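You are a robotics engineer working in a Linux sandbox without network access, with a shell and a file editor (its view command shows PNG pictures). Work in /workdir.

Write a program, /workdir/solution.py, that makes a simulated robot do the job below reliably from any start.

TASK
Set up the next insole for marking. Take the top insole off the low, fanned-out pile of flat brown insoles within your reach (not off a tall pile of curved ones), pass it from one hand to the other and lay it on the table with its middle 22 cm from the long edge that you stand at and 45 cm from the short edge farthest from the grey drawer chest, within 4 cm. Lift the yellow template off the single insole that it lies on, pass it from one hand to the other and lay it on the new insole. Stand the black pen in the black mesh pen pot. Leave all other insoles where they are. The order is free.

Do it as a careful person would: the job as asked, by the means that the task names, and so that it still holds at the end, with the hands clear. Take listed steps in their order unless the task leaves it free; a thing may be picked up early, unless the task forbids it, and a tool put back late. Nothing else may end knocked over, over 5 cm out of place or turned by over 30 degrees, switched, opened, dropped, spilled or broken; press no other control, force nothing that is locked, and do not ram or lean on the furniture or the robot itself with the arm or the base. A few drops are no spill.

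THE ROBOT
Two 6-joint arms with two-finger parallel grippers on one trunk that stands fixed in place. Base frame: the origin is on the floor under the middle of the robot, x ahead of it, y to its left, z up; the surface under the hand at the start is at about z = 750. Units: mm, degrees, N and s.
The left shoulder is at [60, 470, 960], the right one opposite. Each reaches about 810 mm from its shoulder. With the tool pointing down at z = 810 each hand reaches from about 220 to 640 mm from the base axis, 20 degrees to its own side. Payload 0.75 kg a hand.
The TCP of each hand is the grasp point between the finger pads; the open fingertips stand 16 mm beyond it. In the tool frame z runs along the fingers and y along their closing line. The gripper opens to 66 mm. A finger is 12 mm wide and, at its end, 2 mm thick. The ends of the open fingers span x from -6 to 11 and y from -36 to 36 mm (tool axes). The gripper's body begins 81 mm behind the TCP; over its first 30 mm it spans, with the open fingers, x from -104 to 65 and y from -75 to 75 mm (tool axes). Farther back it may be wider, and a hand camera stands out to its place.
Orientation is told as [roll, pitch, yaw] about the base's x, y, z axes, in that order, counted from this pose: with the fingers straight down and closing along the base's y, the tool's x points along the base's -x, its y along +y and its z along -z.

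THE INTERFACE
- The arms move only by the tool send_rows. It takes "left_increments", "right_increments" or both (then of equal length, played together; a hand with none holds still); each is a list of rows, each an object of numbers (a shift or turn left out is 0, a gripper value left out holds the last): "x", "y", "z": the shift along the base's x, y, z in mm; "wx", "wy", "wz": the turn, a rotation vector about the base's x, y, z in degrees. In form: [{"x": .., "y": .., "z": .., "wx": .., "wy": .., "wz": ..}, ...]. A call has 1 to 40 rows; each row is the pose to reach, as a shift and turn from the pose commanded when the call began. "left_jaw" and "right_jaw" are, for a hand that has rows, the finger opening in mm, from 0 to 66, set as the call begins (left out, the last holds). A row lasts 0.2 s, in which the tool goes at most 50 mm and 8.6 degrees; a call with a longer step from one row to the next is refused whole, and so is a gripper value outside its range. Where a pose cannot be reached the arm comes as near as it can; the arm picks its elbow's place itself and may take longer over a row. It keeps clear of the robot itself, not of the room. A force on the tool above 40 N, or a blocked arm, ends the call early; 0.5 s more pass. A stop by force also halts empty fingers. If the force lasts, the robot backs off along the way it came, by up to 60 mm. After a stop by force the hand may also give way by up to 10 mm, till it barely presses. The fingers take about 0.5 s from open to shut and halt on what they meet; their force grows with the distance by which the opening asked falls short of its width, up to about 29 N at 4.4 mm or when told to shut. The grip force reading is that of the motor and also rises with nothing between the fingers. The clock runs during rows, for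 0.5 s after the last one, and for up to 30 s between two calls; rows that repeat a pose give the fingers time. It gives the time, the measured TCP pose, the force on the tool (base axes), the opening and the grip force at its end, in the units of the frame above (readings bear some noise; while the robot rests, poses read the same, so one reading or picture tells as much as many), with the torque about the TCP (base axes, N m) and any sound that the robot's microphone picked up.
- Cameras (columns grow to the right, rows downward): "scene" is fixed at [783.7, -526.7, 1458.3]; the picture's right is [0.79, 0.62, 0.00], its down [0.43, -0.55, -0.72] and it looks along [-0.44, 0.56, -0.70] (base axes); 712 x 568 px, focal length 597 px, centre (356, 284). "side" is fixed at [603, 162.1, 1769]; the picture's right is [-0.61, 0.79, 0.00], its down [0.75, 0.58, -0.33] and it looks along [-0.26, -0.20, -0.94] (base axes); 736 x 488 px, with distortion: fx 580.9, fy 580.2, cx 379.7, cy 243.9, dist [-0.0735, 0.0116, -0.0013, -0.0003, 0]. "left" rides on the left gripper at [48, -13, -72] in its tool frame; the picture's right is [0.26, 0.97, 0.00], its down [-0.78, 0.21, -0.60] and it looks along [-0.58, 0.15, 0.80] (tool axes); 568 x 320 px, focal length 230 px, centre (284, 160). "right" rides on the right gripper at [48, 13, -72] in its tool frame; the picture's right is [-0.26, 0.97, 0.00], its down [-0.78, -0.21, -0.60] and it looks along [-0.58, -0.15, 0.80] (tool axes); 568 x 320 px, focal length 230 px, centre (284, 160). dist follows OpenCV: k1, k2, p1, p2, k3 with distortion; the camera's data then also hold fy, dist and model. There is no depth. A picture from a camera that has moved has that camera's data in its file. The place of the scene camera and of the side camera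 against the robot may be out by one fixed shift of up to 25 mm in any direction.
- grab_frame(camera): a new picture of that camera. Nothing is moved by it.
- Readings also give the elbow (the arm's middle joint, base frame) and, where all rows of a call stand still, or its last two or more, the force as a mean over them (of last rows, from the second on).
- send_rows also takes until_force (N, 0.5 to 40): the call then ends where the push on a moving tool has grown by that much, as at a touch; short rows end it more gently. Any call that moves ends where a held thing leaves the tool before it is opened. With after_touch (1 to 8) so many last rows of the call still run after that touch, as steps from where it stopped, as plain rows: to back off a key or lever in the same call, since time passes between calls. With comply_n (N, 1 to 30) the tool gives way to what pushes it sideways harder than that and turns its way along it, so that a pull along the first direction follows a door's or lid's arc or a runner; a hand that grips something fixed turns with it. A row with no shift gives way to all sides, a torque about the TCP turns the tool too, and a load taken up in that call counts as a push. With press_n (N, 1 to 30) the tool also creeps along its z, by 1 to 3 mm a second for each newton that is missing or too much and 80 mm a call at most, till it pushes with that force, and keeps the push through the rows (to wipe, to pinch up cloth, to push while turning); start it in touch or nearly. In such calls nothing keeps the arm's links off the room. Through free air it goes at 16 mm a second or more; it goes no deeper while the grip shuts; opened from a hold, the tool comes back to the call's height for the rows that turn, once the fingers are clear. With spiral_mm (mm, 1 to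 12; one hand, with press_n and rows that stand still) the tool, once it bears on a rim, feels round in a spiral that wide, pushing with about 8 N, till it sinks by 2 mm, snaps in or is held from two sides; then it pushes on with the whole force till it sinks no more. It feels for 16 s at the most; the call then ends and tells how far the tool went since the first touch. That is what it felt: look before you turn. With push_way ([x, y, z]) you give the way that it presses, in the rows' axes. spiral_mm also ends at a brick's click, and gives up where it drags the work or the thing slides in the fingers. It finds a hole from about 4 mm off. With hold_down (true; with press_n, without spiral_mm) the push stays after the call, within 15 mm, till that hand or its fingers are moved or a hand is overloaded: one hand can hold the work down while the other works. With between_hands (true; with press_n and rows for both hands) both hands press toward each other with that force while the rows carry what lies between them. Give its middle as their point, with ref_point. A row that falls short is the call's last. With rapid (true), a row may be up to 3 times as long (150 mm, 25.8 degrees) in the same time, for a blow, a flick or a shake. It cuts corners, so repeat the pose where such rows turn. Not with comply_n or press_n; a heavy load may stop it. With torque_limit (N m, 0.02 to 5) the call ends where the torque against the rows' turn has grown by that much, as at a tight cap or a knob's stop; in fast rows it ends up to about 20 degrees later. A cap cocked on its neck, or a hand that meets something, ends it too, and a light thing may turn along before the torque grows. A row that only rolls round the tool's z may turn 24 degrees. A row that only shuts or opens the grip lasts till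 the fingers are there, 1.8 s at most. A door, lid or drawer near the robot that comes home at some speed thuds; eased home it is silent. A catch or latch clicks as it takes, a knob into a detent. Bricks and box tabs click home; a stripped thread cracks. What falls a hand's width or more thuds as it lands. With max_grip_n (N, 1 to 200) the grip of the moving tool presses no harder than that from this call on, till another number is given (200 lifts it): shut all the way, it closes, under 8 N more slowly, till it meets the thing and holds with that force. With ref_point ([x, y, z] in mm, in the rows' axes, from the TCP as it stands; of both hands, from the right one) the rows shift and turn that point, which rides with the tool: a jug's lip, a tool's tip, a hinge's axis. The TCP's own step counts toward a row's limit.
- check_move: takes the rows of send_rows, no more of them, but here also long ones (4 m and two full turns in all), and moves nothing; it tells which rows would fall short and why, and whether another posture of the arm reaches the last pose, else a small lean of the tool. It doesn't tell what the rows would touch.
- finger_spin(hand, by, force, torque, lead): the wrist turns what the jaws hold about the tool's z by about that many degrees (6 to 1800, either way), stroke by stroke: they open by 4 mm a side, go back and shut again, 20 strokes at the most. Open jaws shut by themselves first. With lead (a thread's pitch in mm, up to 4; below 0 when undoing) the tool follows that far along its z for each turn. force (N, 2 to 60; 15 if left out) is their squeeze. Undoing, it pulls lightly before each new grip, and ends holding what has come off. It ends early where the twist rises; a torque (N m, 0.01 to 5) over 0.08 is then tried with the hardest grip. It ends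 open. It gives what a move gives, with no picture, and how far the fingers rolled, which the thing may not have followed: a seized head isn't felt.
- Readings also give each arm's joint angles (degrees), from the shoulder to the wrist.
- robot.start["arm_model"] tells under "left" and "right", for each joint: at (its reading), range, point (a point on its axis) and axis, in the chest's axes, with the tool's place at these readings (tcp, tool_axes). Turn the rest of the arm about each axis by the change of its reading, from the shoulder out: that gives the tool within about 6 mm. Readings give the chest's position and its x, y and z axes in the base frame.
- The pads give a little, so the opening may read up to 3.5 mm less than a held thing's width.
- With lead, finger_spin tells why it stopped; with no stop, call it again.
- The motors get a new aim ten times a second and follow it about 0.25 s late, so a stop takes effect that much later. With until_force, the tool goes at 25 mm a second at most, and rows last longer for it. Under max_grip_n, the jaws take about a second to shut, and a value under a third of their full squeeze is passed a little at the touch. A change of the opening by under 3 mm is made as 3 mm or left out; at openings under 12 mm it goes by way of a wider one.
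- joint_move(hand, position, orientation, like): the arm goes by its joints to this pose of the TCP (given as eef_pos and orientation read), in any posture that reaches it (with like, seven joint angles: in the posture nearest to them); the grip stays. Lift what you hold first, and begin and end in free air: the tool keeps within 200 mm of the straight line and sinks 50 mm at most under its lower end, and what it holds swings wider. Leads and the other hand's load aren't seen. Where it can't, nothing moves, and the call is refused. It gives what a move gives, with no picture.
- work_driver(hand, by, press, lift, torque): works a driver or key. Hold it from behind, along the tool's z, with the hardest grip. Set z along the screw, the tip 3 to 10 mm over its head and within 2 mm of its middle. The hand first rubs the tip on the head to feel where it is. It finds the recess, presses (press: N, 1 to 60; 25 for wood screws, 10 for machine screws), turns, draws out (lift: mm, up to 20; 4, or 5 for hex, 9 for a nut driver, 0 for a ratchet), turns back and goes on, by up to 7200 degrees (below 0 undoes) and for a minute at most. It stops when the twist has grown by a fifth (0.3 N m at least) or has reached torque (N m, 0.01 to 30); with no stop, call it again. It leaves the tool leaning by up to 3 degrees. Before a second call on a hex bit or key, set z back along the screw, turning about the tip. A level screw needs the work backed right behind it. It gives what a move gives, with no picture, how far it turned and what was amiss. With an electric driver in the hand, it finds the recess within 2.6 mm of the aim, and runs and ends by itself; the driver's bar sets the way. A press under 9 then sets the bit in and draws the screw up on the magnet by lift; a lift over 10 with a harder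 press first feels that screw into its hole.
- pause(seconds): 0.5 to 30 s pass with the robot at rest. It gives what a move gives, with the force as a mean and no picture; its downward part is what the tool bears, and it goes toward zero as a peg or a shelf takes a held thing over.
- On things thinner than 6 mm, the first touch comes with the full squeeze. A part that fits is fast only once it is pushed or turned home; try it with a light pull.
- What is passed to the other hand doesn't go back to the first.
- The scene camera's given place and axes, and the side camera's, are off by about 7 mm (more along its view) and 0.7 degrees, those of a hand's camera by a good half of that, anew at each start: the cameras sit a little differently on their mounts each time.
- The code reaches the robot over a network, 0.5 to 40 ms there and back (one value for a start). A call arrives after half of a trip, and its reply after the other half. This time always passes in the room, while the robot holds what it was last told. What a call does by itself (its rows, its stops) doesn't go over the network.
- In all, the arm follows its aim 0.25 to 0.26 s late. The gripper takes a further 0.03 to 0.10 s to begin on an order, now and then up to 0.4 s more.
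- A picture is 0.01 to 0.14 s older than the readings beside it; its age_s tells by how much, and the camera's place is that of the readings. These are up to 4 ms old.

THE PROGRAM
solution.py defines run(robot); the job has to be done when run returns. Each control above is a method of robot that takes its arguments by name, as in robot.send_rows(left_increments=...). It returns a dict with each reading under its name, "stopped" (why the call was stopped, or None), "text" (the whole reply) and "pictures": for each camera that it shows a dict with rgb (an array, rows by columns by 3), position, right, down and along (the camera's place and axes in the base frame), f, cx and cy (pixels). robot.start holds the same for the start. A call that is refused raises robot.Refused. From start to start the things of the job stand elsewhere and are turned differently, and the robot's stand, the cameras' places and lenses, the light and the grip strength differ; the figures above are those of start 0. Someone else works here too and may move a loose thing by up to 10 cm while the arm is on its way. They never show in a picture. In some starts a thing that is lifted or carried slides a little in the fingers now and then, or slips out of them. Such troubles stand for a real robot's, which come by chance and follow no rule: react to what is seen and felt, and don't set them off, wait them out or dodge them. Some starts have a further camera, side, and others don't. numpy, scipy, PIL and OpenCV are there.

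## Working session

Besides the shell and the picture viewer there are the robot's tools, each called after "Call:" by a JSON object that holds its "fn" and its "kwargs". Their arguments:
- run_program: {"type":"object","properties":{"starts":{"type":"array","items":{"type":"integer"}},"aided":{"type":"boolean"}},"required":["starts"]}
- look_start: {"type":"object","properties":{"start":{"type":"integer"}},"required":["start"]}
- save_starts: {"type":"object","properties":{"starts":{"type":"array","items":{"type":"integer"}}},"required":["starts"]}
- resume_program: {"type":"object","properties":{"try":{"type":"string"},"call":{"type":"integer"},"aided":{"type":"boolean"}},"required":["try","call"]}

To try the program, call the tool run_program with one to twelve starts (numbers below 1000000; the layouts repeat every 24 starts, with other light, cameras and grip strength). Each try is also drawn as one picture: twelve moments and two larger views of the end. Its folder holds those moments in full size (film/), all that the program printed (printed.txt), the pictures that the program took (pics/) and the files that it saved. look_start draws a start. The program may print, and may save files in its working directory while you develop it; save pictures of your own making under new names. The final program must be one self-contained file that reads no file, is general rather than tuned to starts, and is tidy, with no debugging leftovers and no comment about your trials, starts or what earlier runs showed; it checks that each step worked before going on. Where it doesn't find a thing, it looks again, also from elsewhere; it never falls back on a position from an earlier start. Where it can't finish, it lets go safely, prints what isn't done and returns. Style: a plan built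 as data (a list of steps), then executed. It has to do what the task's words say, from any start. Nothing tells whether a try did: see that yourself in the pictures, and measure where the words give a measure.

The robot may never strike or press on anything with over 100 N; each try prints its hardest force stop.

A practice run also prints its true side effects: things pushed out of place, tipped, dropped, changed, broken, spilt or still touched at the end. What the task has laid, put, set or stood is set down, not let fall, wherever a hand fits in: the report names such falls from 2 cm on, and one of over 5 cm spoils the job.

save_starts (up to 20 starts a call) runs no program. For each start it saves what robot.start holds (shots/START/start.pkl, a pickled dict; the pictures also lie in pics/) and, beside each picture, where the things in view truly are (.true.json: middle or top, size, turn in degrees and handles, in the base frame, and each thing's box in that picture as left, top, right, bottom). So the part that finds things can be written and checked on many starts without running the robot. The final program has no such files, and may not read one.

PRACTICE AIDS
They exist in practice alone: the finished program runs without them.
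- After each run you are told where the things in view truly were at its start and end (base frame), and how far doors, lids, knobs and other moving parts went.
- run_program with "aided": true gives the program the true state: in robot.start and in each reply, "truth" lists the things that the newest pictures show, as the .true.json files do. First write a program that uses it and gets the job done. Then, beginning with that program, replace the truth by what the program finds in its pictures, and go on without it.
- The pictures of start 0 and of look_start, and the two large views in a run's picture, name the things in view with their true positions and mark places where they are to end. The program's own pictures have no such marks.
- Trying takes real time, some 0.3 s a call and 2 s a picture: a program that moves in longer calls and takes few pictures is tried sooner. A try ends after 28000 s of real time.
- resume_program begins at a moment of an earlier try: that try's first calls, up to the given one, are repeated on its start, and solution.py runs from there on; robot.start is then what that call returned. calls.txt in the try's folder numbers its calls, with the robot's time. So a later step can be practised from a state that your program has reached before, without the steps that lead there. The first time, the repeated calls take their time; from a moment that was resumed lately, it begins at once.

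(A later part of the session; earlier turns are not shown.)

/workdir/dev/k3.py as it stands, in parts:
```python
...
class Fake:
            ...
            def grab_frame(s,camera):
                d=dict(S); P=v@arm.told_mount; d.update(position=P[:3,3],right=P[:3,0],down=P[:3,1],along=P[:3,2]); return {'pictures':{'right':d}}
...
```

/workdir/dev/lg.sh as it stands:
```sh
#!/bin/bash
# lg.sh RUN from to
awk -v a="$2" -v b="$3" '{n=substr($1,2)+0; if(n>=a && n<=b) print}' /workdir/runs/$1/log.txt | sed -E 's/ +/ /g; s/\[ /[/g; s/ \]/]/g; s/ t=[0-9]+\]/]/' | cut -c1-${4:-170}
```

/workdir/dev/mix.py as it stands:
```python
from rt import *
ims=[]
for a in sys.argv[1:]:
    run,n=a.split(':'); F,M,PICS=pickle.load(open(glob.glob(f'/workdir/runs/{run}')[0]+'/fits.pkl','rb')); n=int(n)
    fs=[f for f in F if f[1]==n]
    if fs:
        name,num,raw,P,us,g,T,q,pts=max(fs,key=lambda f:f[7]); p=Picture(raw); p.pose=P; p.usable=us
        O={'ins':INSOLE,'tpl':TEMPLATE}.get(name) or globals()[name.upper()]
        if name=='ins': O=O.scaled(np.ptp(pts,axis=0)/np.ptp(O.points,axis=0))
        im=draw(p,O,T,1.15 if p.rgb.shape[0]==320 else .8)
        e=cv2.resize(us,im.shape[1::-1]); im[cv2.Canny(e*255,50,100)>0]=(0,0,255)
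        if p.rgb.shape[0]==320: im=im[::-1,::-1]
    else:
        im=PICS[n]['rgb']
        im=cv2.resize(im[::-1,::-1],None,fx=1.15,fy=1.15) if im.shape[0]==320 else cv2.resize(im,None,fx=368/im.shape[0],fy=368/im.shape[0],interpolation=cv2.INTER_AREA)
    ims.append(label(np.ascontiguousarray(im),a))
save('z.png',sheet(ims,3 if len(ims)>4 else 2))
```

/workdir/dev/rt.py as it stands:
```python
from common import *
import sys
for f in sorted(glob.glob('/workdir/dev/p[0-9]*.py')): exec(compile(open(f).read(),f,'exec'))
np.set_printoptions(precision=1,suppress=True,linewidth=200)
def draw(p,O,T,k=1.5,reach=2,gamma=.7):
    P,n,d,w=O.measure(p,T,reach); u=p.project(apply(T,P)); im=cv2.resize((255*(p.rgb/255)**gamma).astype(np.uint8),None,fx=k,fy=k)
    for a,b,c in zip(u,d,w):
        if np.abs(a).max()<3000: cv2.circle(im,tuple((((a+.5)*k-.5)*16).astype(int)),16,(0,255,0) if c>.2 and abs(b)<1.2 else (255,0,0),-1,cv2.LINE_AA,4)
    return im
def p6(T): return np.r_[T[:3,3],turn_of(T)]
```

View /workdir/runs/020_start12/film.png

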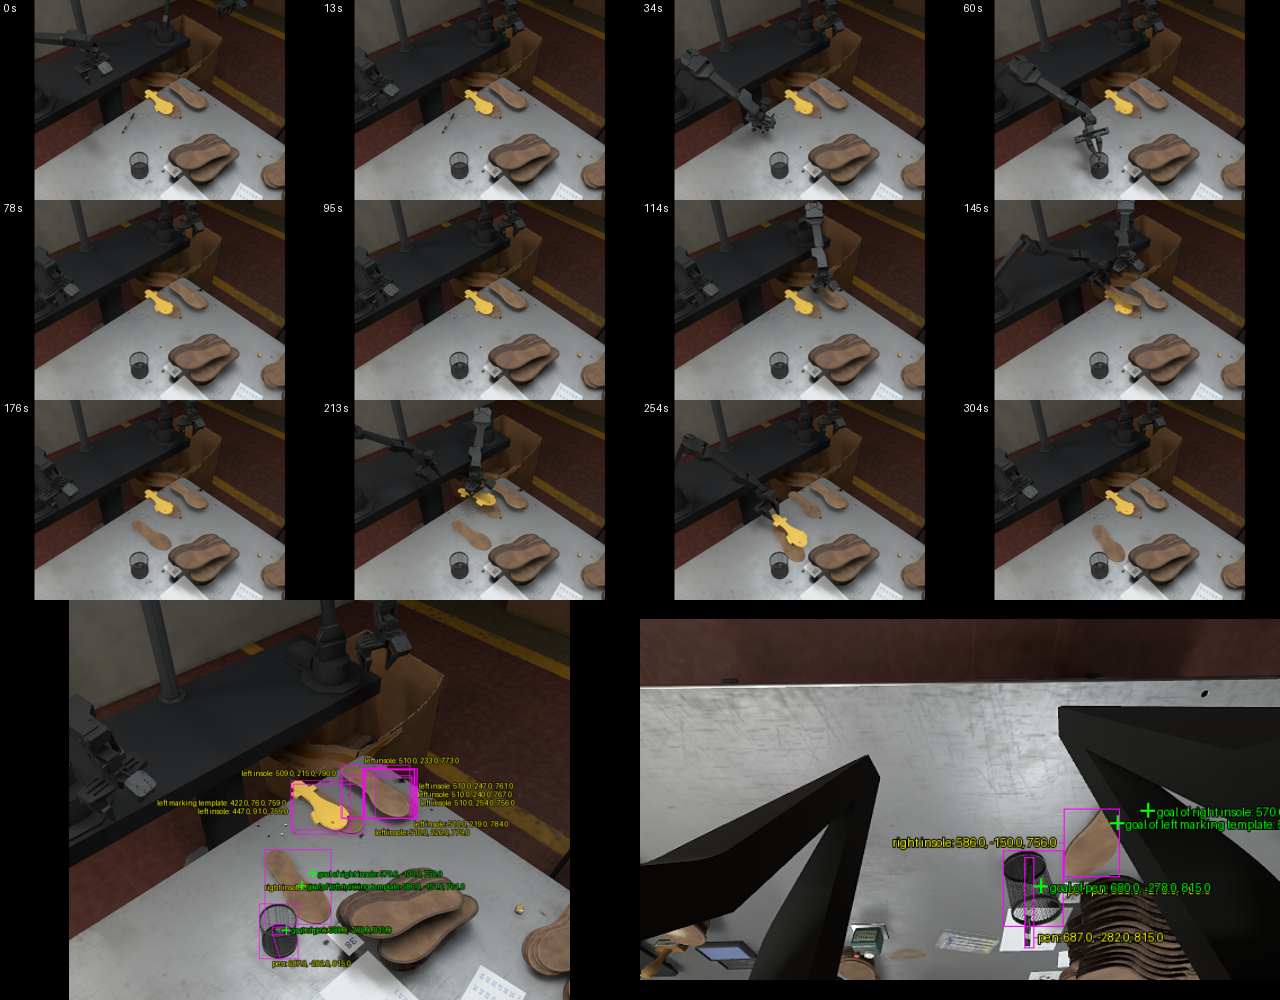

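```bash
cd /workdir/dev; ./lg.sh 020_start12 95 116 200; ./lg.sh 020_start12 152 158 200
```

```text
[95] l move 289 -> [320.8 400.1 1000. -0. -0. -15.] err [1. -2.5 10.1 -1.2 -0.1 0.2] F [14.3, -5.2, 2.6] op 65.6
[95] == lay insole
[96] fit ins pic 96 [431.3 84.6 805.5 -1.2 -0.6 8.] d [-0.1 -1. -1.3 -1.2 -0.2 -0.3] q=0.46
[97] r move 2 -> [326.5 71. 821.4 3.7 -45.2 7.9] err [-0.2 -0.6 -0.6 -0.4 0.1 0.2] F [3.9, 13.2, -9.1] op 40.2
[98] r move 231 -> [462.2 -116.7 813.8 2.1 -44.8 3.9] err [-2.2 2.8 7.8 0.9 0.3 -0.2] F [8.9, 13.3, -9.1] op 40.2
[99] r move 33 -> [462.2 -116.7 788.8 2.1 -44.8 3.9] err [-0.2 -0.4 2.4 0.4 -0.4 0.3] F [-5.4, -4.5, 5.7] op 40.2
[100] fit ins pic 100 [569.1 -106.3 776.9 0.5 -0.8 5.1] d [1.5 2.9 -0.9 0.1 -0.4 0.6] q=0.68
[101] r move 13 -> [460.8 -118.4 777.5 1.8 -44.4 3.4] err [-1.4 -1.3 -1.9 -0.3 0.3 0.1] F [-6.3, -11.6, 7.5] op 40.2
[101] == let_go insole 
[102] r move 4 -> [459.4 -119.8 771.7 1.6 -44.1 3.6] err [-0.3 1.1 -0. 0. -0.2 -0.1] F [-5.9, -9.9, 7.3] op 40.2
[106] touch_down 7.400000000000091 [460.9 -117.3 768.8 1.7 -44.9 3.7]
[107] r jaw 66 -> 65.9 0.0 moved [0.6 0.8 1.2 0.2 -0.3 0.]
[108] r move 50 -> [426.1 -119.1 805.1 1.8 -45.3 3.7] err [2.2 1.9 4. 0.2 -0.1 -0.1] F [8.7, 11.8, -9.7] op 65.9
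[109] r move 66 -> [428.3 -117.3 875. 2. -45.4 3.5] err [-0.8 0.9 -0.6 0.2 0.1 0.4] F [0.8, 1.6, -9.3] op 65.9
[109] == check_insole
[109] == find right insole
[110] r move 51 -> [455.4 -130.8 915. 5.5 -8.4 4.5] err [0.3 -0.3 -4.2 -0.8 0.6 -0.9] F [-16.3, -12.7, -1.4] op 65.9
[111] fit ins pic 111 [552.8 -108. 749.1 1.2 2.2 5.1] d [-15.2 -0.4 -5.2 1.3 2.8 0.6] q=0.97
[111] fit ins pic 111 [552.8 -108. 749.1 1.4 2.2 5.1] d [5.9 0.8 -2.9 1.3 2.3 -0.9] q=0.98
[111] fit ins pic 111 [552.9 -108. 749.1 1.3 2.2 5.1] d [-6.1 0.8 -20.9 1.2 2.3 -0.9] q=0.97
[111] fit ins pic 111 [552.8 -108. 749.1 1.4 2.2 5.1] d [29.8 0.8 -20.9 1.3 2.3 -0.9] q=0.98
[111] fit ins pic 111 [560.4 -106.6 746.5 -3.7 -0.5 -174.2] d [-7.7 1. -7.7 -0.3 3. 1.2] q=0.22
[111] fit ins pic 111 [555.1 -105.6 750.5 -3.9 0.7 -175.4] d [8.2 3.2 -1.5 0.3 2.6 -1.5] q=0.23
[111] trim [0. 0. 0. -1.3 -2.3 0.] left [-2.7 1.5 -0.7 -0.9 -1.6 -0.1] skew [-0.6 1.2 -2.1 1.3 3.2 -1.8]
[111] found insole [555.5 -109.5 749.7 1. 1.5 5.2] cal 1.00
[112] r move 314 -> [320.8 -400.1 1000. 0. -0. 15.] err [2.8 2.5 13.7 1.6 -1.1 0.3] F [11.7, 4.0, 3.8] op 65.9
[112] == recover
[113] r jaw None -> 65.9 0.1 moved [-0.4 -0.2 -0.3 -0. 0.1 -0.1]
[114] l jaw None -> 65.6 0.1 moved [-2.5 1.1 0.7 -0. -0.1 0.1]
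[114] == find left template
[152] l move 317 -> [320.8 400.1 1000. -0. -0. -15.] err [0.7 0.8 13.7 -1.6 0.4 -0.3] F [13.2, -3.7, 1.7] op 65.9
[152] == lay template
[153] fit tpl pic 153 [423.1 59.4 808.7 1.7 -0.8 19.5] d [-0.1 0.3 -0.3 0. -0. -0.] q=0.01
[154] r move 2 -> [329.5 27.6 822.9 9.7 -45.4 18.2] err [-0.3 -0.4 1.5 0.1 -0.1 0.1] F [5.2, 14.9, -9.2] op 38.9
[155] r move 194 -> [458.6 -117.1 819.5 2.4 -45. 5.1] err [-2.1 2.7 3.6 0.2 0.1 0.2] F [7.7, 13.1, -7.8] op 38.9
[156] fit ins pic 156 [566.7 -112.2 764.3 1. 2.3 4.6] d [11.1 -2.8 14.5 -0.1 0.8 -0.7] q=0.19
[156] TROUBLE the insole is not where it was
[156] == recover
[157] r jaw None -> 38.9 23.1 moved [-0.1 -0.3 0.7 -0.1 0.1 0.1]
[158] l jaw None -> 65.9 0.1 moved [-1.3 0.8 -0.3 0. 0.1 0.1]
[158] == find right template
[158] found template [553.3 -106.3 808.3 0.2 0. 5.5] cal 1.00
[158] == take template
[158] == hand_over template
[158] == lay template
```

```bash
cd /workdir/dev; ./lg.sh 020_start17 55 100 200
```

```text
[55] fit ins pic 55 [504.4 312.8 791.9 0.6 2.1 0.2] d [-7.6 -12.1 1.9 0.6 2.1 0.2] q=0.97
[55] fit ins pic 55 [504. 312.8 792.1 0.8 2. 0.2] d [1.1 1.1 2.1 0.8 2. 0.2] q=0.97
[55] fit ins pic 55 [504.4 312.8 791.9 0.6 2. 0.2] d [-18.5 1.1 21.9 0.6 2. 0.2] q=0.97
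[55] fit ins pic 55 [505.2 312.4 788.7 0.2 0.8 0.4] d [-37.7 4.6 36.7 0.2 0.8 0.4] q=0.91
[55] fit ins pic 55 [504.2 322.3 802.6 9.8 -1.5 175.2] d [-7.8 -2.6 12.6 1. 6.4 -4.5] q=0.42
[55] fit ins pic 55 [501.3 318.9 795.1 2. -1.2 177.8] d [-1.6 7.2 5.1 0.7 1.3 -2.2] q=0.38
[55] trim [0. 0. 0. -0.8 -2. 0.] left [-3.9 1.7 -1. -0.4 -0.9 0.] skew [-0.4 -0.4 0.6 1.1 -1.1 1.8]
[55] found insole [507.9 311.1 793. 0.4 0.8 0.1] cal 0.98
[55] == take insole
[56] l move 96 -> [464.9 303.1 864. 7.9 5.8 0.4] err [-2.1 1.1 -5.3 -0.1 0.4 -0.3] F [-17.8, 7.9, -0.6] op 65.9
[57] fit ins pic 57 [509.1 311. 791.9 -0.4 1.1 0.4] d [1.2 -0.2 -1.2 -0.7 0.2 0.2] q=0.94
[57] rel [-53.2 -4.9 50.5 8.2 5. -0.1]
[58] l move 24 -> [465.8 303.4 835.2 7.1 6.1 0.6] err [-0.1 1.3 2.2 0.2 -0.1 -0.1] F [3.1, -1.9, 5.6] op 65.9
[59] fit ins pic 59 [508.8 311.2 791.6 -0.6 0.9 0.4] d [-0.3 0.2 -0.3 -0.2 -0.2 0.1] q=0.94
[59] rel [-50. -4.3 29.3 8. 5.1 0.2]
[60] l move 12 -> [465.5 304.9 824.7 7.4 6. 0.5] err [-0.4 0.3 1.3 -0.1 0. -0.1] F [4.7, -2.4, 6.5] op 65.9
[61] fit ins pic 61 [509.1 311.4 791.9 -0.7 0.8 0.5] d [0.3 0.2 0.3 -0.1 -0.1 0.1] q=0.95
[61] rel [-50.3 -4. 17.9 8.1 5.2 0.1]
[62] l move 2 -> [464.6 303.7 825.8 7.4 6. 0.5] err [-0.6 -0.6 -1.1 0. -0. 0.] F [2.0, -1.0, 5.3] op 65.9
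[63] fit ins pic 63 [509.2 311.5 791.7 -0.6 0.7 0.5] d [0.1 0.1 -0.1 0.1 -0.1 -0.] q=0.94
[63] rel [-51.3 -6. 16.6 8. 5.3 0.2]
[64] l move 7 -> [464.3 303.3 817.8 7.4 6. 0.6] err [-0.1 -1.4 1.5 -0.1 -0.1 -0.] F [5.0, -2.8, 5.8] op 65.9
[65] fit ins pic 65 [509. 311.4 791.8 -0.5 0.6 0.5] d [-0.2 -0.1 0.1 0.1 -0.1 0.] q=0.90
[65] rel [-51. -7.1 11.4 7.9 5.3 0.2]
[66] l move 5 -> [466.4 306.7 819.1 7.3 5.9 0.6] err [-0.8 -0.4 -0.5 -0.1 0.2 -0.] F [-0.7, 0.6, 3.2] op 65.9
[67] fit ins pic 67 [508.9 311.6 791.8 -0.4 0.7 0.4] d [-0.1 0.2 -0. 0.1 0.1 -0.] q=0.96
[67] rel [-49.7 -3. 10.9 7.8 5.3 0.2]
[68] l move 3 -> [465.5 306.4 815.6 7.4 6. 0.6] err [0.5 0.5 1.6 -0.1 -0. -0.] F [0.7, -0.8, 5.1] op 65.9
[73] touch_down 12.213622725997084 [466.6 306.7 806.8 7.2 6. 0.4]
[74] fit ins pic 74 [509. 311.3 791.7 -0.3 0.4 0.4] d [0.1 -0.3 -0.1 0.1 -0.3 0.] q=0.95
[74] rel [-48.2 -2.3 -0.3 7.6 5.5 0.]
[75] l jaw 0 -> 40.0 28.5 moved [0.7 -0.9 1.1 -0.2 -0.1 -0.2]
[76] l move 25 -> [467.6 305.9 833.2 7.1 5.9 0.2] err [-0.5 2.2 -2.9 0.1 0.1 0.3] F [-2.2, 0.1, -9.7] op 39.2
[76] == hand_over insole
[77] fit ins pic 77 [502.2 310.6 815.1 0.9 0.4 1.4] d [-6.5 -3.2 1.3 1.2 -0.1 0.5] q=0.68
[78] l move 5 -> [467.4 308. 835.2 7.2 5.9 0.6] err [0.3 -0.2 0.4 -0.1 -0. 0.] F [-1.9, 0.5, -9.8] op 39.2
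[79] l move 253 -> [396. 65.2 835. 5.8 6. 9.2] err [-0.9 4. -2.5 1.2 -0.5 -0.2] F [-16.6, 22.4, -0.5] op 38.9
[80] l move 7 -> [396. 65.2 827. 5.8 6. 9.2] err [0.6 -0.3 -0.2 0.3 0.3 0.2] F [-16.9, 20.0, 2.4] op 38.9
[81] fit ins pic 81 [431.4 75.6 800. -5.2 7.3 10.5] d [0.3 2.8 -11.8 -6.1 6.6 0.3] q=0.49
[82] r move 390 -> [244. -28.8 927.4 4.3 -44.7 9.5] err [0.4 -1.8 -8.6 -1.3 0.3 -0.4] F [-0.5, -15.3, 0.1] op 65.9
[83] r move 83 -> [271. 42.5 890.3 4.3 -44.7 9.5] err [0.4 -0.6 -9.7 -0.5 0. -0.1] F [-4.1, -18.6, 0.9] op 65.9
[84] fit ins pic 84 [430.5 68.1 820.6 -2.5 1.4 11.1] d [-0.1 -4.7 9. -2.9 0.9 0.9] q=0.31
[84] TROUBLE the insole is not in the left hand
[84] == recover
[85] r jaw None -> 65.9 0.1 moved [0.2 0.3 0.9 0.1 -0.1 -0.]
[86] r jaw 66 -> 65.9 0.0 moved [-0. 0.4 -0. 0.1 0. -0.]
[87] r move 50 -> [237. 36.7 916.4 3.9 -44.7 9.6] err [-0.1 -0.2 0.9 0. -0.2 0.3] F [2.7, 18.0, -5.7] op 65.9
[88] r move 60 -> [237. 36.5 977.3 4. -44.9 9.9] err [-1.4 3.2 2.3 -0.1 0.3 -0.1] F [-0.7, -3.5, -8.0] op 65.9
[89] r move 448 -> [320.8 -400.1 1000. 0. -0. 15.] err [2.2 1.9 5.3 0.6 0.8 -1.1] F [-10.8, -2.0, -7.1] op 65.9
[90] l jaw None -> 38.9 29.5 moved [1.8 -1.4 -1.1 -0.4 -0.1 -0.]
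[90] == find_goal
[90] goal [570.1 -2.2 750. 0. 0. 0.1]
[90] == find left insole
[90] found insole [430.6 72.7 811.7 0.3 0.2 10.2] cal 0.98
[90] == take insole
[90] == hand_over insole
[91] fit ins pic 91 [434.8 73.3 806.5 -0.4 6.2 12.4] d [1.8 2. -3.9 -0.8 5.9 2.1] q=0.38
[92] l move 10 -> [396.6 65. 835.1 6.2 6.3 9.4] err [-1.2 0.2 -2.4 0.3 0.2 -0.3] F [12.8, -15.5, -7.1] op 38.9
[93] l move 2 -> [396. 65.2 835. 5.8 6. 9.2] err [-0.3 -0.6 0.2 -0.1 -0. -0.1] F [19.5, -25.5, -3.3] op 38.9
[94] l move 8 -> [396. 65.2 827. 5.8 6. 9.2] err [1.6 2. 1.4 0. 0. -0.] F [-3.4, 3.7, 3.7] op 38.9
[95] fit ins pic 95 [435.8 78.3 802.1 -0.9 6.3 10.2] d [4.2 3.6 -11.3 -1.5 6.1 0.2] q=0.51
[96] r move 388 -> [244.7 -25.7 928.5 4. -44.9 9.4] err [-1.8 -5.9 -6.8 -1.7 -0.8 0.2] F [-0.1, -15.9, 0.6] op 65.9
[97] r move 88 -> [271.6 45.6 891.4 4. -44.9 9.4] err [-1.3 -0.5 -3.2 0. -0.2 -0.1] F [-3.6, -20.1, 1.2] op 65.9
[98] fit ins pic 98 [432. 73.2 818.8 -0.4 -0.8 11.7] d [0.3 -1.6 5.4 -0.4 -0.8 1.8] q=0.28
[98] TROUBLE the insole is not in the left hand
[98] == recover
[99] r jaw None -> 65.9 0.1 moved [0.2 0.3 0.9 0.1 -0. -0.1]
[100] r jaw 66 -> 65.9 0.1 moved [0.3 0.3 -0. -0. 0. -0.]
```

```bash
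cd /workdir/dev; python3 mix.py 020_start17:77 020_start17:81 020_start17:84 020_start17:98
```

```text
(no output)
```

View /workdir/view/z.png

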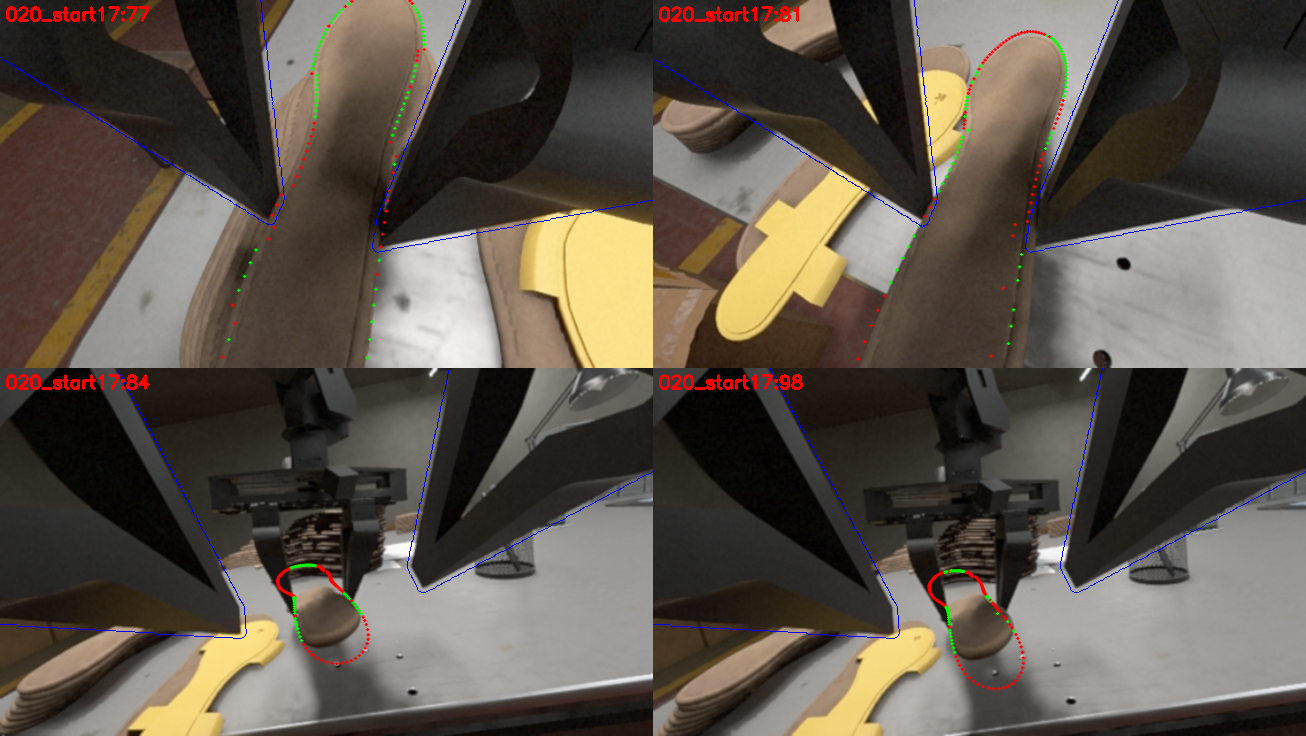

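```bash
cd /workdir/dev; ./lg.sh 020_start18 10 66 220; ./lg.sh 020_start20 120 140 200
```

```text
[10] r move 304 -> [506.4 -178.8 915. -3.4 -11.4 115.7] err [-2.2 -0.9 -13.1 -0.6 1.8 -0.1] F [-17.9, -13.1, -1.9] op 66.0
[11] fit pen pic 11 [471.4 -95.7 743.5 0.6 -0.9 117.3] d [-21.1 -8.1 -6.5 0.9 0.1 1.3] q=0.86
[11] fit pen pic 11 [471.4 -96. 744.2 0.6 -0.7 117.2] d [-1. 4.1 -5.8 0.8 0.2 1.3] q=0.86
[11] fit pen pic 11 [475. -104.3 750.6 -0.1 -0.5 -62.6] d [0. 0.8 0.6 -0.3 -0.4 1.4] q=0.61
[11] fit pen pic 11 [474.3 -101.1 745.1 0.1 -0.3 -62.5] d [-18.2 -13.5 -4.9 -0.1 -0.3 1.5] q=0.62
[11] fit pen pic 11 [474.8 -103.4 749.1 0.1 -0.3 -62.6] d [2.3 -3.3 -0.9 -0.1 -0.3 1.4] q=0.62
[11] found pen [471.4 -95.7 743.5 0.6 -0.9 117.3] cal 0.97
[11] == take_pen
[12] r move 139 -> [450.3 -54.7 879.1 2.7 4.5 -62.7] err [-0. 1.6 -7.9 -2.3 2.3 0.7] F [-13.7, -15.5, -0.6] op 66.0
[13] fit pen pic 13 [475.2 -96.3 747.2 -0.1 0.1 117.4] d [3.7 -0.6 3.7 -0.1 -0. 0.1] q=0.88
[13] rel [55.1 2.5 108.9 6.4 4.9 -179.3]
[14] r move 64 -> [453.9 -55.3 807.7 2.7 4.4 -62.6] err [-4.3 -3.7 -14.9 -1.1 1.1 -0.4] F [5.0, 4.6, 6.5] op 66.0
[15] fit pen pic 15 [476.5 -95.2 748.4 -0.2 0.1 117.4] d [1.3 1.1 1.2 -0.1 -0. -0.] q=0.65
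[15] rel [50.1 7.3 29. -7.1 -2.4 179.4]
[16] r move 17 -> [455.2 -54.1 808.9 2.6 4.3 -62.6] err [-1.1 -1.5 -8. -0.4 0.6 0.1] F [2.4, 2.5, -7.3] op 66.0
[17] fit pen pic 17 [476.5 -95.4 747.8 -0.2 0.1 117.4] d [0. -0.2 -0.6 -0. -0. -0.] q=0.71
[17] rel [51. 1.3 37.8 7.7 1.2 -179.7]
[18] r move 7 -> [455.2 -54.3 808.2 2.6 4.3 -62.6] err [0.1 0.4 0.3 0.1 -0.1 0.2] F [22.8, 22.9, -5.2] op 66.0
[19] fit pen pic 19 [476.1 -95.7 748.1 -0.3 0.2 117.4] d [-0.4 -0.3 0.3 -0. -0. 0.1] q=0.70
[19] rel [52.2 -1.1 45.2 8. -0.1 -179.7]
[20] r move 31 -> [454.8 -54.7 777.5 2.6 4.3 -62.5] err [-1.3 -0.4 3.5 -0. -0.1 -0.2] F [6.0, 4.2, 4.3] op 36.0
[21] fit pen pic 21 [476.9 -95.3 748.8 -0.3 0.2 117.3] d [0.8 0.5 0.6 -0.1 -0. -0.1] q=0.64
[21] rel [51.8 2.1 17.1 -7.8 0.2 179.8]
[22] r move 11 -> [455.7 -54.2 770. 2.5 4.2 -62.6] err [-0.8 -0.8 -1.5 0.1 0.3 -0.1] F [-18.5, -17.5, 4.4] op 36.0
[23] r move 4 -> [454.9 -55. 764.5 2.5 4.5 -62.7] err [0.5 0.5 1.1 0.1 -0. -0.] F [-13.4, -13.8, 5.8] op 36.0
[26] touch_down 3.2000000000000455 [455.9 -54.3 765.4 2.7 4.4 -62.6]
[27] r jaw 0 -> 8.8 32.8 moved [1.5 1.1 1.7 0.1 -0.3 -0.]
[28] r move 25 -> [457.4 -53.2 792.1 2.9 4.1 -62.5] err [-0.7 0.1 -5.8 -0.3 0.6 0.3] F [-1.2, -2.3, -8.7] op 8.8
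[29] r move 130 -> [456.8 -53.1 916.2 2.3 4.5 -62.3] err [2.7 2.7 -3.4 -0.1 -0.1 -0.1] F [-18.7, -19.1, -6.1] op 8.8
[29] == stand_pen
[30] !! right hand out of reach, approached as far as the arm can row 17 (row 17: joint 6 at its end (1 is at the shoulder); short by 6.0 mm and 5.0 degrees)
[30] r move 228 -> [616.4 -202.3 979.4 -85.4 8.3 147.6] err [-68.7 67.1 -30.9 -26.2 19.1 52.1] F [17.8, 14.5, -0.7] op 8.8
[31] fit pot pic 31 [754.5 -232.3 746.2 -2. -0.9 -4.] d [3.9 -6.2 3.4 -1.4 -0.8 0.] q=0.68
[31] fit pot pic 31 [754.4 -232.2 746.5 -2.2 -1. 0.] d [4.7 -3.1 -3.5 -2.2 -1. 0.] q=0.68
[31] trim [0. 0. 0. 2.1 0.8 0.] left [3.6 0.2 3.2 0.8 0.4 1.3] skew [-1.1 -0. 0. 3.2 -0. 4.2]
[32] !! right hand out of reach, approached as far as the arm can row 2 (row 2: joint 6 at its end (1 is at the shoulder); short by 11.0 mm and 4.0 degrees)
[32] r move 234 -> [753.7 -235. 1002.5 -116.1 11.2 126.5] err [-201.8 93. -55.9 -30.5 43.3 44.] F [15.8, 12.2, -1.4] op 8.8
[33] !! right hand out of reach, approached as far as the arm can row 3 (row 3: joint 6 at its end (1 is at the shoulder); short by 7.0 mm and 4.0 degrees)
[33] r move 226 -> [753.7 -235. 987.5 -116.1 11.2 126.5] err [-196.8 88.6 -40.4 -30.5 42.4 43.7] F [8.1, 6.3, -2.0] op 8.8
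[34] !! right hand out of reach, approached as far as the arm can row 3 (row 3: joint 6 at its end (1 is at the shoulder); short by 6.0 mm and 4.0 degrees)
[34] r move 220 -> [753.7 -235. 987.5 -116.1 11.2 126.5] err [-191. 82.9 -41. -29.6 41.6 43.4] F [7.7, 5.0, -0.9] op 8.8
[35] !! right hand out of reach, approached as far as the arm can row 3 (row 3: joint 6 at its end (1 is at the shoulder); short by 6.0 mm and 4.0 degrees)
[35] r move 212 -> [753.7 -235. 987.5 -116.1 11.2 126.5] err [-184.4 77.4 -39.1 -28.7 40.6 42.9] F [8.2, 4.8, 0.5] op 8.8
[36] fit pot pic 36 [751.5 -231.5 744.4 -0.9 -0.9 -5.3] d [0.5 1. 1.5 -0.1 -0.5 0.] q=0.63
[37] !! right hand out of reach, approached as far as the arm can row 5 (row 5: joint 6 at its end (1 is at the shoulder); short by 11.0 mm and 1.0 degrees)
[37] r move 106 -> [569.3 -157.5 842.4 52.5 -2. -124.3] err [-0.7 -1.8 92. 0.2 -1.3 1.4] F [5.1, 1.8, 7.4] op 8.8
[37] == let_go pen 
[38] r move 4 -> [568.6 -159.4 930.4 53.8 -1.8 -122.4] err [0.3 -0.8 0.1 0.9 0.6 -0.6] F [2.9, 2.3, 6.0] op 8.8
[46] touch_down 31.59999999999991 [571.2 -163.2 902.6 53.2 0.1 -123.8]
[47] r jaw 45 -> 44.8 0.1 moved [0.2 -0.5 0.4 0.9 0.5 -0.7]
[48] r move 50 -> [540.6 -178. 939.7 53.3 0.9 -124.8] err [2.3 -0.3 2.7 0.7 0.2 -0.6] F [14.9, 10.6, -4.1] op 44.8
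[49] r move 60 -> [542.9 -178.3 1002.4 53.6 1.5 -125.6] err [-0.4 0.7 -1.5 0.1 0.2 -0.3] F [0.1, 0.1, -10.1] op 44.8
[49] == check_pen
[49] == find right pen pot
[50] r move 140 -> [649.5 -255.1 955.8 36.6 -4.9 -123.3] err [-0.8 -1.2 -4.7 0.5 0.2 -0.2] F [-24.7, -9.0, -4.9] op 44.8
[51] fit pot pic 51 [750.2 -225.9 748.1 0.1 0.6 -5.3] d [-0.8 6.5 5.1 1. 1. -0.] q=0.77
[51] fit pot pic 51 [750.2 -225.9 748.1 0.2 0.5 0.] d [0.3 1.6 -1.9 0.2 0.5 0.] q=0.79
[51] trim [0. 0. 0. -0.2 -0.5 0.] left [-0.9 -0.1 -0.7 -0.1 -0.3 -0.1] skew [-1.1 -0.1 0.1 3.1 -0.2 4.]
[51] found pen pot [751.1 -225.8 748.7 0.1 0.3 0.1] cal 0.97
[52] TROUBLE the pen is not in the pot
[52] == recover
[53] r jaw None -> 44.8 0.1 moved [0.2 0.8 -0.5 0.2 0. -0.]
[54] r jaw 66 -> 66.0 0.1 moved [0.2 -0.1 0.2 0. -0. 0.]
[55] r move 362 -> [320.8 -400.1 1000. 0. -0. 15.] err [0.7 1.3 17.9 0.7 2.3 0.4] F [14.8, 3.3, 4.0] op 66.0
[56] l jaw None -> 66.0 0.0 moved [3.5 -1.7 0.8 0. -0.3 -0.1]
[56] == find right pen pot
[57] r move 336 -> [622.6 -269.6 942.9 6.1 -29.5 15.] err [-2.5 -1.2 -15.8 -0.7 1.8 -0.2] F [-19.0, -8.0, 0.0] op 66.0
[58] fit pot pic 58 [752.6 -227.1 743.5 0.1 -0.2 0.1] d [1.5 -1.3 -5.2 -0.1 -0.5 -0.] q=0.64
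[58] fit pot pic 58 [752.5 -227.1 743.7 0.1 -0.2 -0.] d [8.4 1.6 -6.3 0.1 -0.2 -0.] q=0.64
[58] fit pot pic 58 [865. -218.6 750.2 -1.8 3.7 0.] d [-9. 4.1 0.2 -1.8 3.7 0.] q=0.29
[58] trim [0. 0. 0. -0.1 0.2 -0.] left [0.2 0.1 0.3 -0. 0.1 0.] skew [-1.1 -0.1 0.1 3.1 -0.2 4.1]
[58] found pen pot [752.3 -227.2 743.3 0. -0.1 0.1] cal 0.97
[58] == find right pen
[59] r move 333 -> [320.8 -400.1 1000. 0. -0. 15.] err [3.8 1.7 11.5 0.6 -1.5 0.2] F [12.6, 5.8, 2.6] op 66.0
[62] r move 283 -> [528.7 -228.6 915. 0.5 -10.4 55.9] err [-3.5 -0.8 -12.7 -0.7 1.7 -0.1] F [-17.9, -9.8, -1.8] op 66.0
[63] fit pen pic 63 [582.3 -154.8 741.1 0.2 -0.9 56.5] d [-15.2 -7.2 -8.9 0.6 -0.6 0.5] q=0.91
[63] fit pen pic 63 [581.8 -155.3 742.3 0.1 -0.3 56.5] d [1.8 2.3 -7.7 0.2 -0.3 0.5] q=0.91
[63] fit pen pic 63 [575.6 -164.5 745.6 0.6 0.5 -123.3] d [0.7 -1.9 -4.4 0.6 -0.3 0.7] q=0.62
[63] fit pen pic 63 [589.8 -143.2 740.5 -0.2 -0. -124.3] d [-7.7 4.4 -9.5 -0.1 0.1 -0.3] q=0.51
[63] fit pen pic 63 [575.7 -164.5 745.4 0.7 0.5 -123.1] d [-4.2 -6.9 -4.6 0.6 -0.3 0.9] q=0.61
[63] found pen [582.3 -154.8 741.1 0.2 -0.9 56.5] cal 0.97
[63] == take_pen
[64] r move 52 -> [555.3 -195.6 877.4 2.5 -4.6 56.5] err [0.2 -1.1 -4.6 0.2 0.1 0.] F [-23.6, -13.2, -1.9] op 66.0
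[65] fit pen pic 65 [581.5 -155.6 744.1 0. -0.1 56.6] d [-0.8 -0.9 3. 0.1 -0.1 0.1] q=0.87
[65] rel [-52.2 -0.6 112.6 0.1 -4.9 -0.1]
[66] r move 68 -> [554.5 -196.5 805.3 2.5 -4.7 56.6] err [-0.2 -1.4 1.2 -0.1 0.1 -0.3] F [3.9, 1.7, 5.6] op 66.0
[120] l move 2 -> [299.3 73.6 785.1 3.3 4.3 -4.9] err [-0.3 -0.1 -0.3 0.1 0.1 -0.1] F [1.1, -1.7, 4.9] op 51.0
[121] fit tpl pic 121 [313.6 71.7 752.6 3.2 -0.8 -4.8] d [0. 0.3 -0.2 0. -0. 0.] q=0.93
[121] rel [-20.7 2.7 16.5 -0.1 5.1 -0.1]
[122] l move 7 -> [298.6 73.9 778.1 3.3 4.4 -4.8] err [0.3 -0.1 0.3 0. 0. -0.1] F [1.3, -4.1, 4.8] op 51.0
[123] fit tpl pic 123 [313.9 71.7 752.5 3.2 -0.8 -4.9] d [0.3 -0.1 -0.1 0. -0. -0.] q=0.83
[123] rel [-20.6 2.7 10.4 -0.1 5.1 -0.1]
[124] l move 3 -> [299.1 74.1 775.4 3.3 4.3 -4.8] err [0.1 0. -1.8 -0.3 -0.2 -0.] F [4.4, -8.1, 5.0] op 51.0
[127] touch_down 5.599371162512057 [299.8 73.1 773.2 2.7 3.7 -4.6]
[128] fit tpl pic 128 [314.3 71. 750.9 3.2 -1.3 -4.8] d [0.4 -0.7 -1.6 -0.1 -0.5 0.] q=0.91
[128] rel [-20.1 2.1 6.9 -0.7 5. 0.1]
[129] l jaw 0 -> 34.6 32.9 moved [0.9 -1.5 1.1 -0.4 -0.3 -0.1]
[130] !! stopped stopped in row 7 (left hand): the held thing left the tool; the commanded pose is now the measured one
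[130] TEXT t: 189.2 | left_eef_pos: [300.2, 72.4, 796.9] | left_orientation: [2.3, 3.3, -8.1] | left_force: [2.3, -4.6, 0.4] | left_mean force: [-1.92, 2.39, -9.26] | left_torque: [0.27, 0.19, 0.04] |
[130] TROUBLE the left arm was stopped: stopped in row 7 (left hand): the held thing left the tool; the commanded pose is now the measured one
[130] l move 25 -> [300.7 71.8 799.2 2.4 3.5 -4.6] err [-0. 0.3 -2.2 -0.1 0. -0.1] F [2.3, -4.6, 0.4] op 0.0
[130] == recover
[131] r jaw None -> 65.8 0.1 moved [-1.3 -0.1 0.9 -0.1 -0.1 0.]
[132] l jaw None -> 0.0 26.1 moved [0. 0.2 -0.2 0. -0. 0.]
[133] l jaw 66 -> 66.0 0.1 moved [-0. 0.5 0.4 0.2 -0. -0.]
[134] l move 50 -> [303.6 70.5 847.1 2.4 3.5 -4.8] err [0.2 -0.5 -3.6 0.4 0.2 0.1] F [-2.1, 2.1, -8.9] op 66.0
[135] l move 60 -> [303.7 70. 903.4 2.8 3.7 -4.7] err [0.8 -0.6 -0.1 -0. 0. -0.2] F [-1.7, 2.7, -8.9] op 66.0
[136] l move 345 -> [320.8 400.1 1000. -0. -0. -15.] err [0.2 -3. 9.8 -1.7 0. 0.1] F [12.3, -4.7, 1.7] op 66.0
[136] == find left template
[137] l move 344 -> [229. 78.8 916. -0. -0. -5.] err [-0.3 3. -9.5 1.6 0.2 -0.1] F [-5.6, 16.6, -3.3] op 66.0
[138] fit tpl pic 138 [315. 68.1 754.6 2.8 -0.3 -6.3] d [0.8 -3.3 4.6 2.7 -0.5 -1.3] q=0.95
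[138] fit tpl pic 138 [315. 68.1 754.5 2.7 -0.4 -6.3] d [-1. -2.5 2.5 2.6 -0.5 -0.3] q=0.95
[138] fit tpl pic 138 [314.9 68.1 754.8 2.7 -0.3 -6.3] d [6.9 -2.5 -17.2 2.7 -0.4 -0.3] q=0.96
[138] fit tpl pic 138 [430.4 58.5 756.8 -2. -1.9 174.6] d [2.4 -0. 4.8 1.2 -1.3 0.7] q=0.28
[138] fit tpl pic 138 [316.9 72.6 751.9 -3.1 1. 176.4] d [2.6 1.2 1.9 -0.7 -2. 1.4] q=0.11
[138] fit tpl pic 138 [315.8 68.6 756. -1.8 -0.6 173.8] d [-0.2 -1.9 4. 0.3 -1.2 -0.2] q=0.14
[138] found template [314.9 68.1 754.8 2.7 -0.3 -6.3] cal 1.00
[138] == take template
[139] l move 108 -> [298.7 69.2 825.3 3. 4.7 -6.2] err [-2.5 2.4 -3.2 0.4 0.6 0.1] F [-10.2, 14.3, 2.9] op 51.0
[140] fit tpl pic 140 [315.7 68.7 752.8 2.8 -0.7 -6.3] d [0.8 0.6 -1.9 0.1 -0.4 -0.] q=0.97
[140] rel [-25.4 4.3 53.8 0.2 6.1 0.1]
```

Call:
{"fn": "run_program", "kwargs": {"starts": [17,20,12], "aided": true}}

```text
start 17: the program ran to its end; ended at 247 s after 163 calls; force stops 0; side effects: none; picture: runs/021_start17/film.png
truly, at the start (base frame, mm): right insole middle [510.0, 311.0, 796.0], turned 0.0 degrees; table marking spot top [600.0, 30.0, 750.0], turned -90.0 degrees; left marking template middle [415.0, 175.0, 759.0], turned -5.0 degrees; pen middle [424.0, -42.0, 755.0], turned -63.0 degrees; pen pot middle [604.0, -214.0, 799.0], turned 108.0 degrees; left insole middle [451.0, 197.0, 755.0], turned -3.0 degrees; left insole middle [510.0, 314.0, 790.0], turned 0.0 degrees; left insole middle [510.0, 319.0, 784.0], turned 0.0 degrees; left insole middle [510.0, 326.0, 778.0], turned 0.0 degrees; left insole middle [510.0, 333.0, 773.0], turned 0.0 degrees; left insole middle [510.0, 340.0, 767.0], turned 0.0 degrees; left insole middle [510.0, 347.0, 761.0], turned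 0.0 degrees; left insole middle [510.0, 354.0, 756.0], turned 0.0 degrees
truly, at the end (base frame, mm): right insole middle [561.0, -3.0, 756.0], turned 11.0 degrees; table marking spot top [600.0, 30.0, 750.0], turned -90.0 degrees; left marking template middle [567.0, 3.0, 761.0], turned 9.0 degrees; pen middle [612.0, -219.0, 816.0], turned -4.0 degrees; pen pot middle [604.0, -214.0, 799.0], turned 108.0 degrees; left insole middle [510.0, 316.0, 790.0], turned -1.0 degrees; left insole middle [510.0, 319.0, 784.0], turned 0.0 degrees; left insole middle [510.0, 326.0, 779.0], turned 0.0 degrees; left insole middle [510.0, 333.0, 773.0], turned 0.0 degrees; left insole middle [510.0, 340.0, 767.0], turned 0.0 degrees; left insole middle [510.0, 347.0, 761.0], turned 0.0 degrees; left insole middle [510.0, 354.0, 756.0], turned 0.0 degrees; left insole middle [451.0, 190.0, 755.0], turned -2.0 degrees
All done.
calls 163 pics 52 t 246.6

start 20: the program ran to its end; ended at 243 s after 165 calls; force stops 0; side effects: none; picture: runs/021_start20/film.png
truly, at the start (base frame, mm): right insole middle [410.0, 211.0, 796.0], turned 0.0 degrees; table marking spot top [500.0, -70.0, 750.0], turned -90.0 degrees; left marking template middle [315.0, 75.0, 759.0], turned -5.0 degrees; pen middle [324.0, -142.0, 755.0], turned -63.0 degrees; pen pot middle [445.0, -288.0, 799.0], turned -123.0 degrees; left insole middle [351.0, 97.0, 755.0], turned -3.0 degrees; left insole middle [410.0, 214.0, 790.0], turned 0.0 degrees; left insole middle [410.0, 219.0, 784.0], turned 0.0 degrees; left insole middle [410.0, 226.0, 778.0], turned 0.0 degrees; left insole middle [410.0, 233.0, 773.0], turned 0.0 degrees; left insole middle [410.0, 240.0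, 767.0], turned 0.0 degrees; left insole middle [410.0, 247.0, 761.0], turned 0.0 degrees; left insole middle [410.0, 254.0, 756.0], turned 0.0 degrees; wedge insole middle [687.0, -38.0, 812.0], turned -102.0 degrees; wedge insole middle [700.0, -41.0, 835.0], turned -103.0 degrees; wedge insole middle [694.0, -36.0, 820.0], turned -101.0 degrees
truly, at the end (base frame, mm): right insole middle [466.0, -105.0, 756.0], turned 10.0 degrees; table marking spot top [500.0, -70.0, 750.0], turned -90.0 degrees; left marking template middle [470.0, -101.0, 760.0], turned 8.0 degrees; pen middle [453.0, -288.0, 816.0], turned 2.0 degrees; pen pot middle [445.0, -288.0, 799.0], turned -123.0 degrees; left insole middle [410.0, 217.0, 790.0], turned -1.0 degrees; left insole middle [410.0, 220.0, 784.0], turned 0.0 degrees; left insole middle [410.0, 226.0, 779.0], turned 0.0 degrees; left insole middle [410.0, 233.0, 773.0], turned 0.0 degrees; left insole middle [410.0, 240.0, 767.0], turned 0.0 degrees; left insole middle [410.0, 247.0, 761.0], turned 0.0 degrees; left insole middle [410.0, 254.0, 756.0], turned 0.0 degrees; left insole middle [350.0, 90.0, 755.0], turned -2.0 degrees
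All done.
calls 165 pics 52 t 242.9

start 12: the program ran to its end; ended at 259 s after 172 calls; force stops 0; side effects: none; picture: runs/021_start12/film.png
truly, at the start (base frame, mm): right insole middle [510.0, 211.0, 796.0], turned 0.0 degrees; table marking spot top [600.0, -70.0, 750.0], turned -90.0 degrees; left marking template middle [415.0, 75.0, 759.0], turned -5.0 degrees; pen middle [424.0, -142.0, 755.0], turned -63.0 degrees; pen pot middle [680.0, -278.0, 799.0], turned 41.0 degrees
truly, at the end (base frame, mm): right insole middle [565.0, -107.0, 756.0], turned 8.0 degrees; table marking spot top [600.0, -70.0, 750.0], turned -90.0 degrees; left marking template middle [565.0, -106.0, 760.0], turned 8.0 degrees; pen middle [685.0, -285.0, 816.0], turned -25.0 degrees; pen pot middle [680.0, -278.0, 799.0], turned 41.0 degrees; left insole middle [510.0, 215.0, 790.0], turned -1.0 degrees; left insole middle [510.0, 219.0, 784.0], turned 0.0 degrees; left insole middle [510.0, 226.0, 779.0], turned 0.0 degrees; left insole middle [510.0, 233.0, 773.0], turned 0.0 degrees; left insole middle [510.0, 240.0, 767.0], turned 0.0 degrees; left insole middle [510.0, 247.0, 761.0], turned 0.0 degrees; left insole middle [510.0, 254.0, 756.0], turned 0.0 degrees; left insole middle [452.0, 94.0, 755.0], turned -3.0 degrees
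All done.
calls 172 pics 55 t 258.5
```

```bash
cd /workdir; cp solution.py dev/run020.py; cat > solution.py <<'E'
def run(robot):
    o = robot.grab_frame(camera="left")
    for t in o.get("truth", []):
        if t["name"] in ("right insole", "pen", "left marking template"): print(t)
    print(robot.start["text"][:700])
E
sed -n 74,84p runs/020_start17/calls.txt | cut -c1-200
```

```text
74 109.5 s grab_frame
75 112.0 s send_rows
76 114.0 s send_rows
77 114.0 s grab_frame
78 115.5 s send_rows
79 118.5 s send_rows
80 119.8 s send_rows
81 119.9 s grab_frame
82 124.0 s send_rows
83 125.8 s send_rows
84 125.8 s grab_frame
```

Call:
{"fn": "resume_program", "kwargs": {"try": "020_start17", "call": 81, "aided": true}}

```text
start 17: the program ran to its end; ended at 120 s after 1 calls; force stops 0; side effects: insole held is still touched; picture: runs/022_start17/film.png
truly, at the start (base frame, mm): right insole middle [510.0, 311.0, 796.0], turned 0.0 degrees; table marking spot top [600.0, 30.0, 750.0], turned -90.0 degrees; left marking template middle [415.0, 175.0, 759.0], turned -5.0 degrees; pen middle [424.0, -42.0, 755.0], turned -63.0 degrees; pen pot middle [604.0, -214.0, 799.0], turned 108.0 degrees; left insole middle [451.0, 197.0, 755.0], turned -3.0 degrees; left insole middle [510.0, 314.0, 790.0], turned 0.0 degrees; left insole middle [510.0, 319.0, 784.0], turned 0.0 degrees; left insole middle [510.0, 326.0, 778.0], turned 0.0 degrees; left insole middle [510.0, 333.0, 773.0], turned 0.0 degrees; left insole middle [510.0, 340.0, 767.0], turned 0.0 degrees; left insole middle [510.0, 347.0, 761.0], turned 0.0 degrees; left insole middle [510.0, 354.0, 756.0], turned 0.0 degrees
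truly, at the end (base frame, mm): right insole middle [436.0, 75.0, 808.0], turned 11.0 degrees; table marking spot top [600.0, 30.0, 750.0], turned -90.0 degrees; left marking template middle [415.0, 175.0, 759.0], turned -5.0 degrees; pen middle [612.0, -219.0, 816.0], turned -3.0 degrees; pen pot middle [604.0, -214.0, 799.0], turned 108.0 degrees; left insole middle [451.0, 197.0, 755.0], turned -3.0 degrees; left insole middle [510.0, 317.0, 790.0], turned -2.0 degrees; left insole middle [510.0, 320.0, 784.0], turned 0.0 degrees; left insole middle [510.0, 327.0, 779.0], turned 0.0 degrees; left insole middle [510.0, 333.0, 773.0], turned 0.0 degrees; left insole middle [510.0, 340.0, 767.0], turned 0.0 degrees; left insole middle [510.0, 347.0, 761.0], turned 0.0 degrees; left insole middle [510.0, 354.0, 756.0], turned 0.0 degrees; wedge insole middle [772.0, 79.0, 774.0], turned -98.0 degrees; wedge insole middle [769.0, 80.0, 759.0], turned -97.0 degrees; wedge insole middle [776.0, 68.0, 790.0], turned -100.0 degrees
{'name': 'right insole', 'centre': [436.0, 75.0, 808.0], 'size': [254.0, 92.0, 11.0], 'yaw': 11.0, 'tilt': 11, 'foot_top_z': [776.0, 841.0]}
{'name': 'left marking template', 'centre': [415.0, 175.0, 759.0], 'size': [231.0, 108.0, 13.0], 'yaw': -5.0, 'tilt': 3, 'foot_top_z': [748.0, 771.0]}
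{'name': 'pen', 'centre': [612.0, -219.0, 816.0], 'size': [150.0, 10.0, 10.0], 'yaw': -3.0, 'tilt': 57, 'foot_top_z': [751.0, 881.0]}
taken
```

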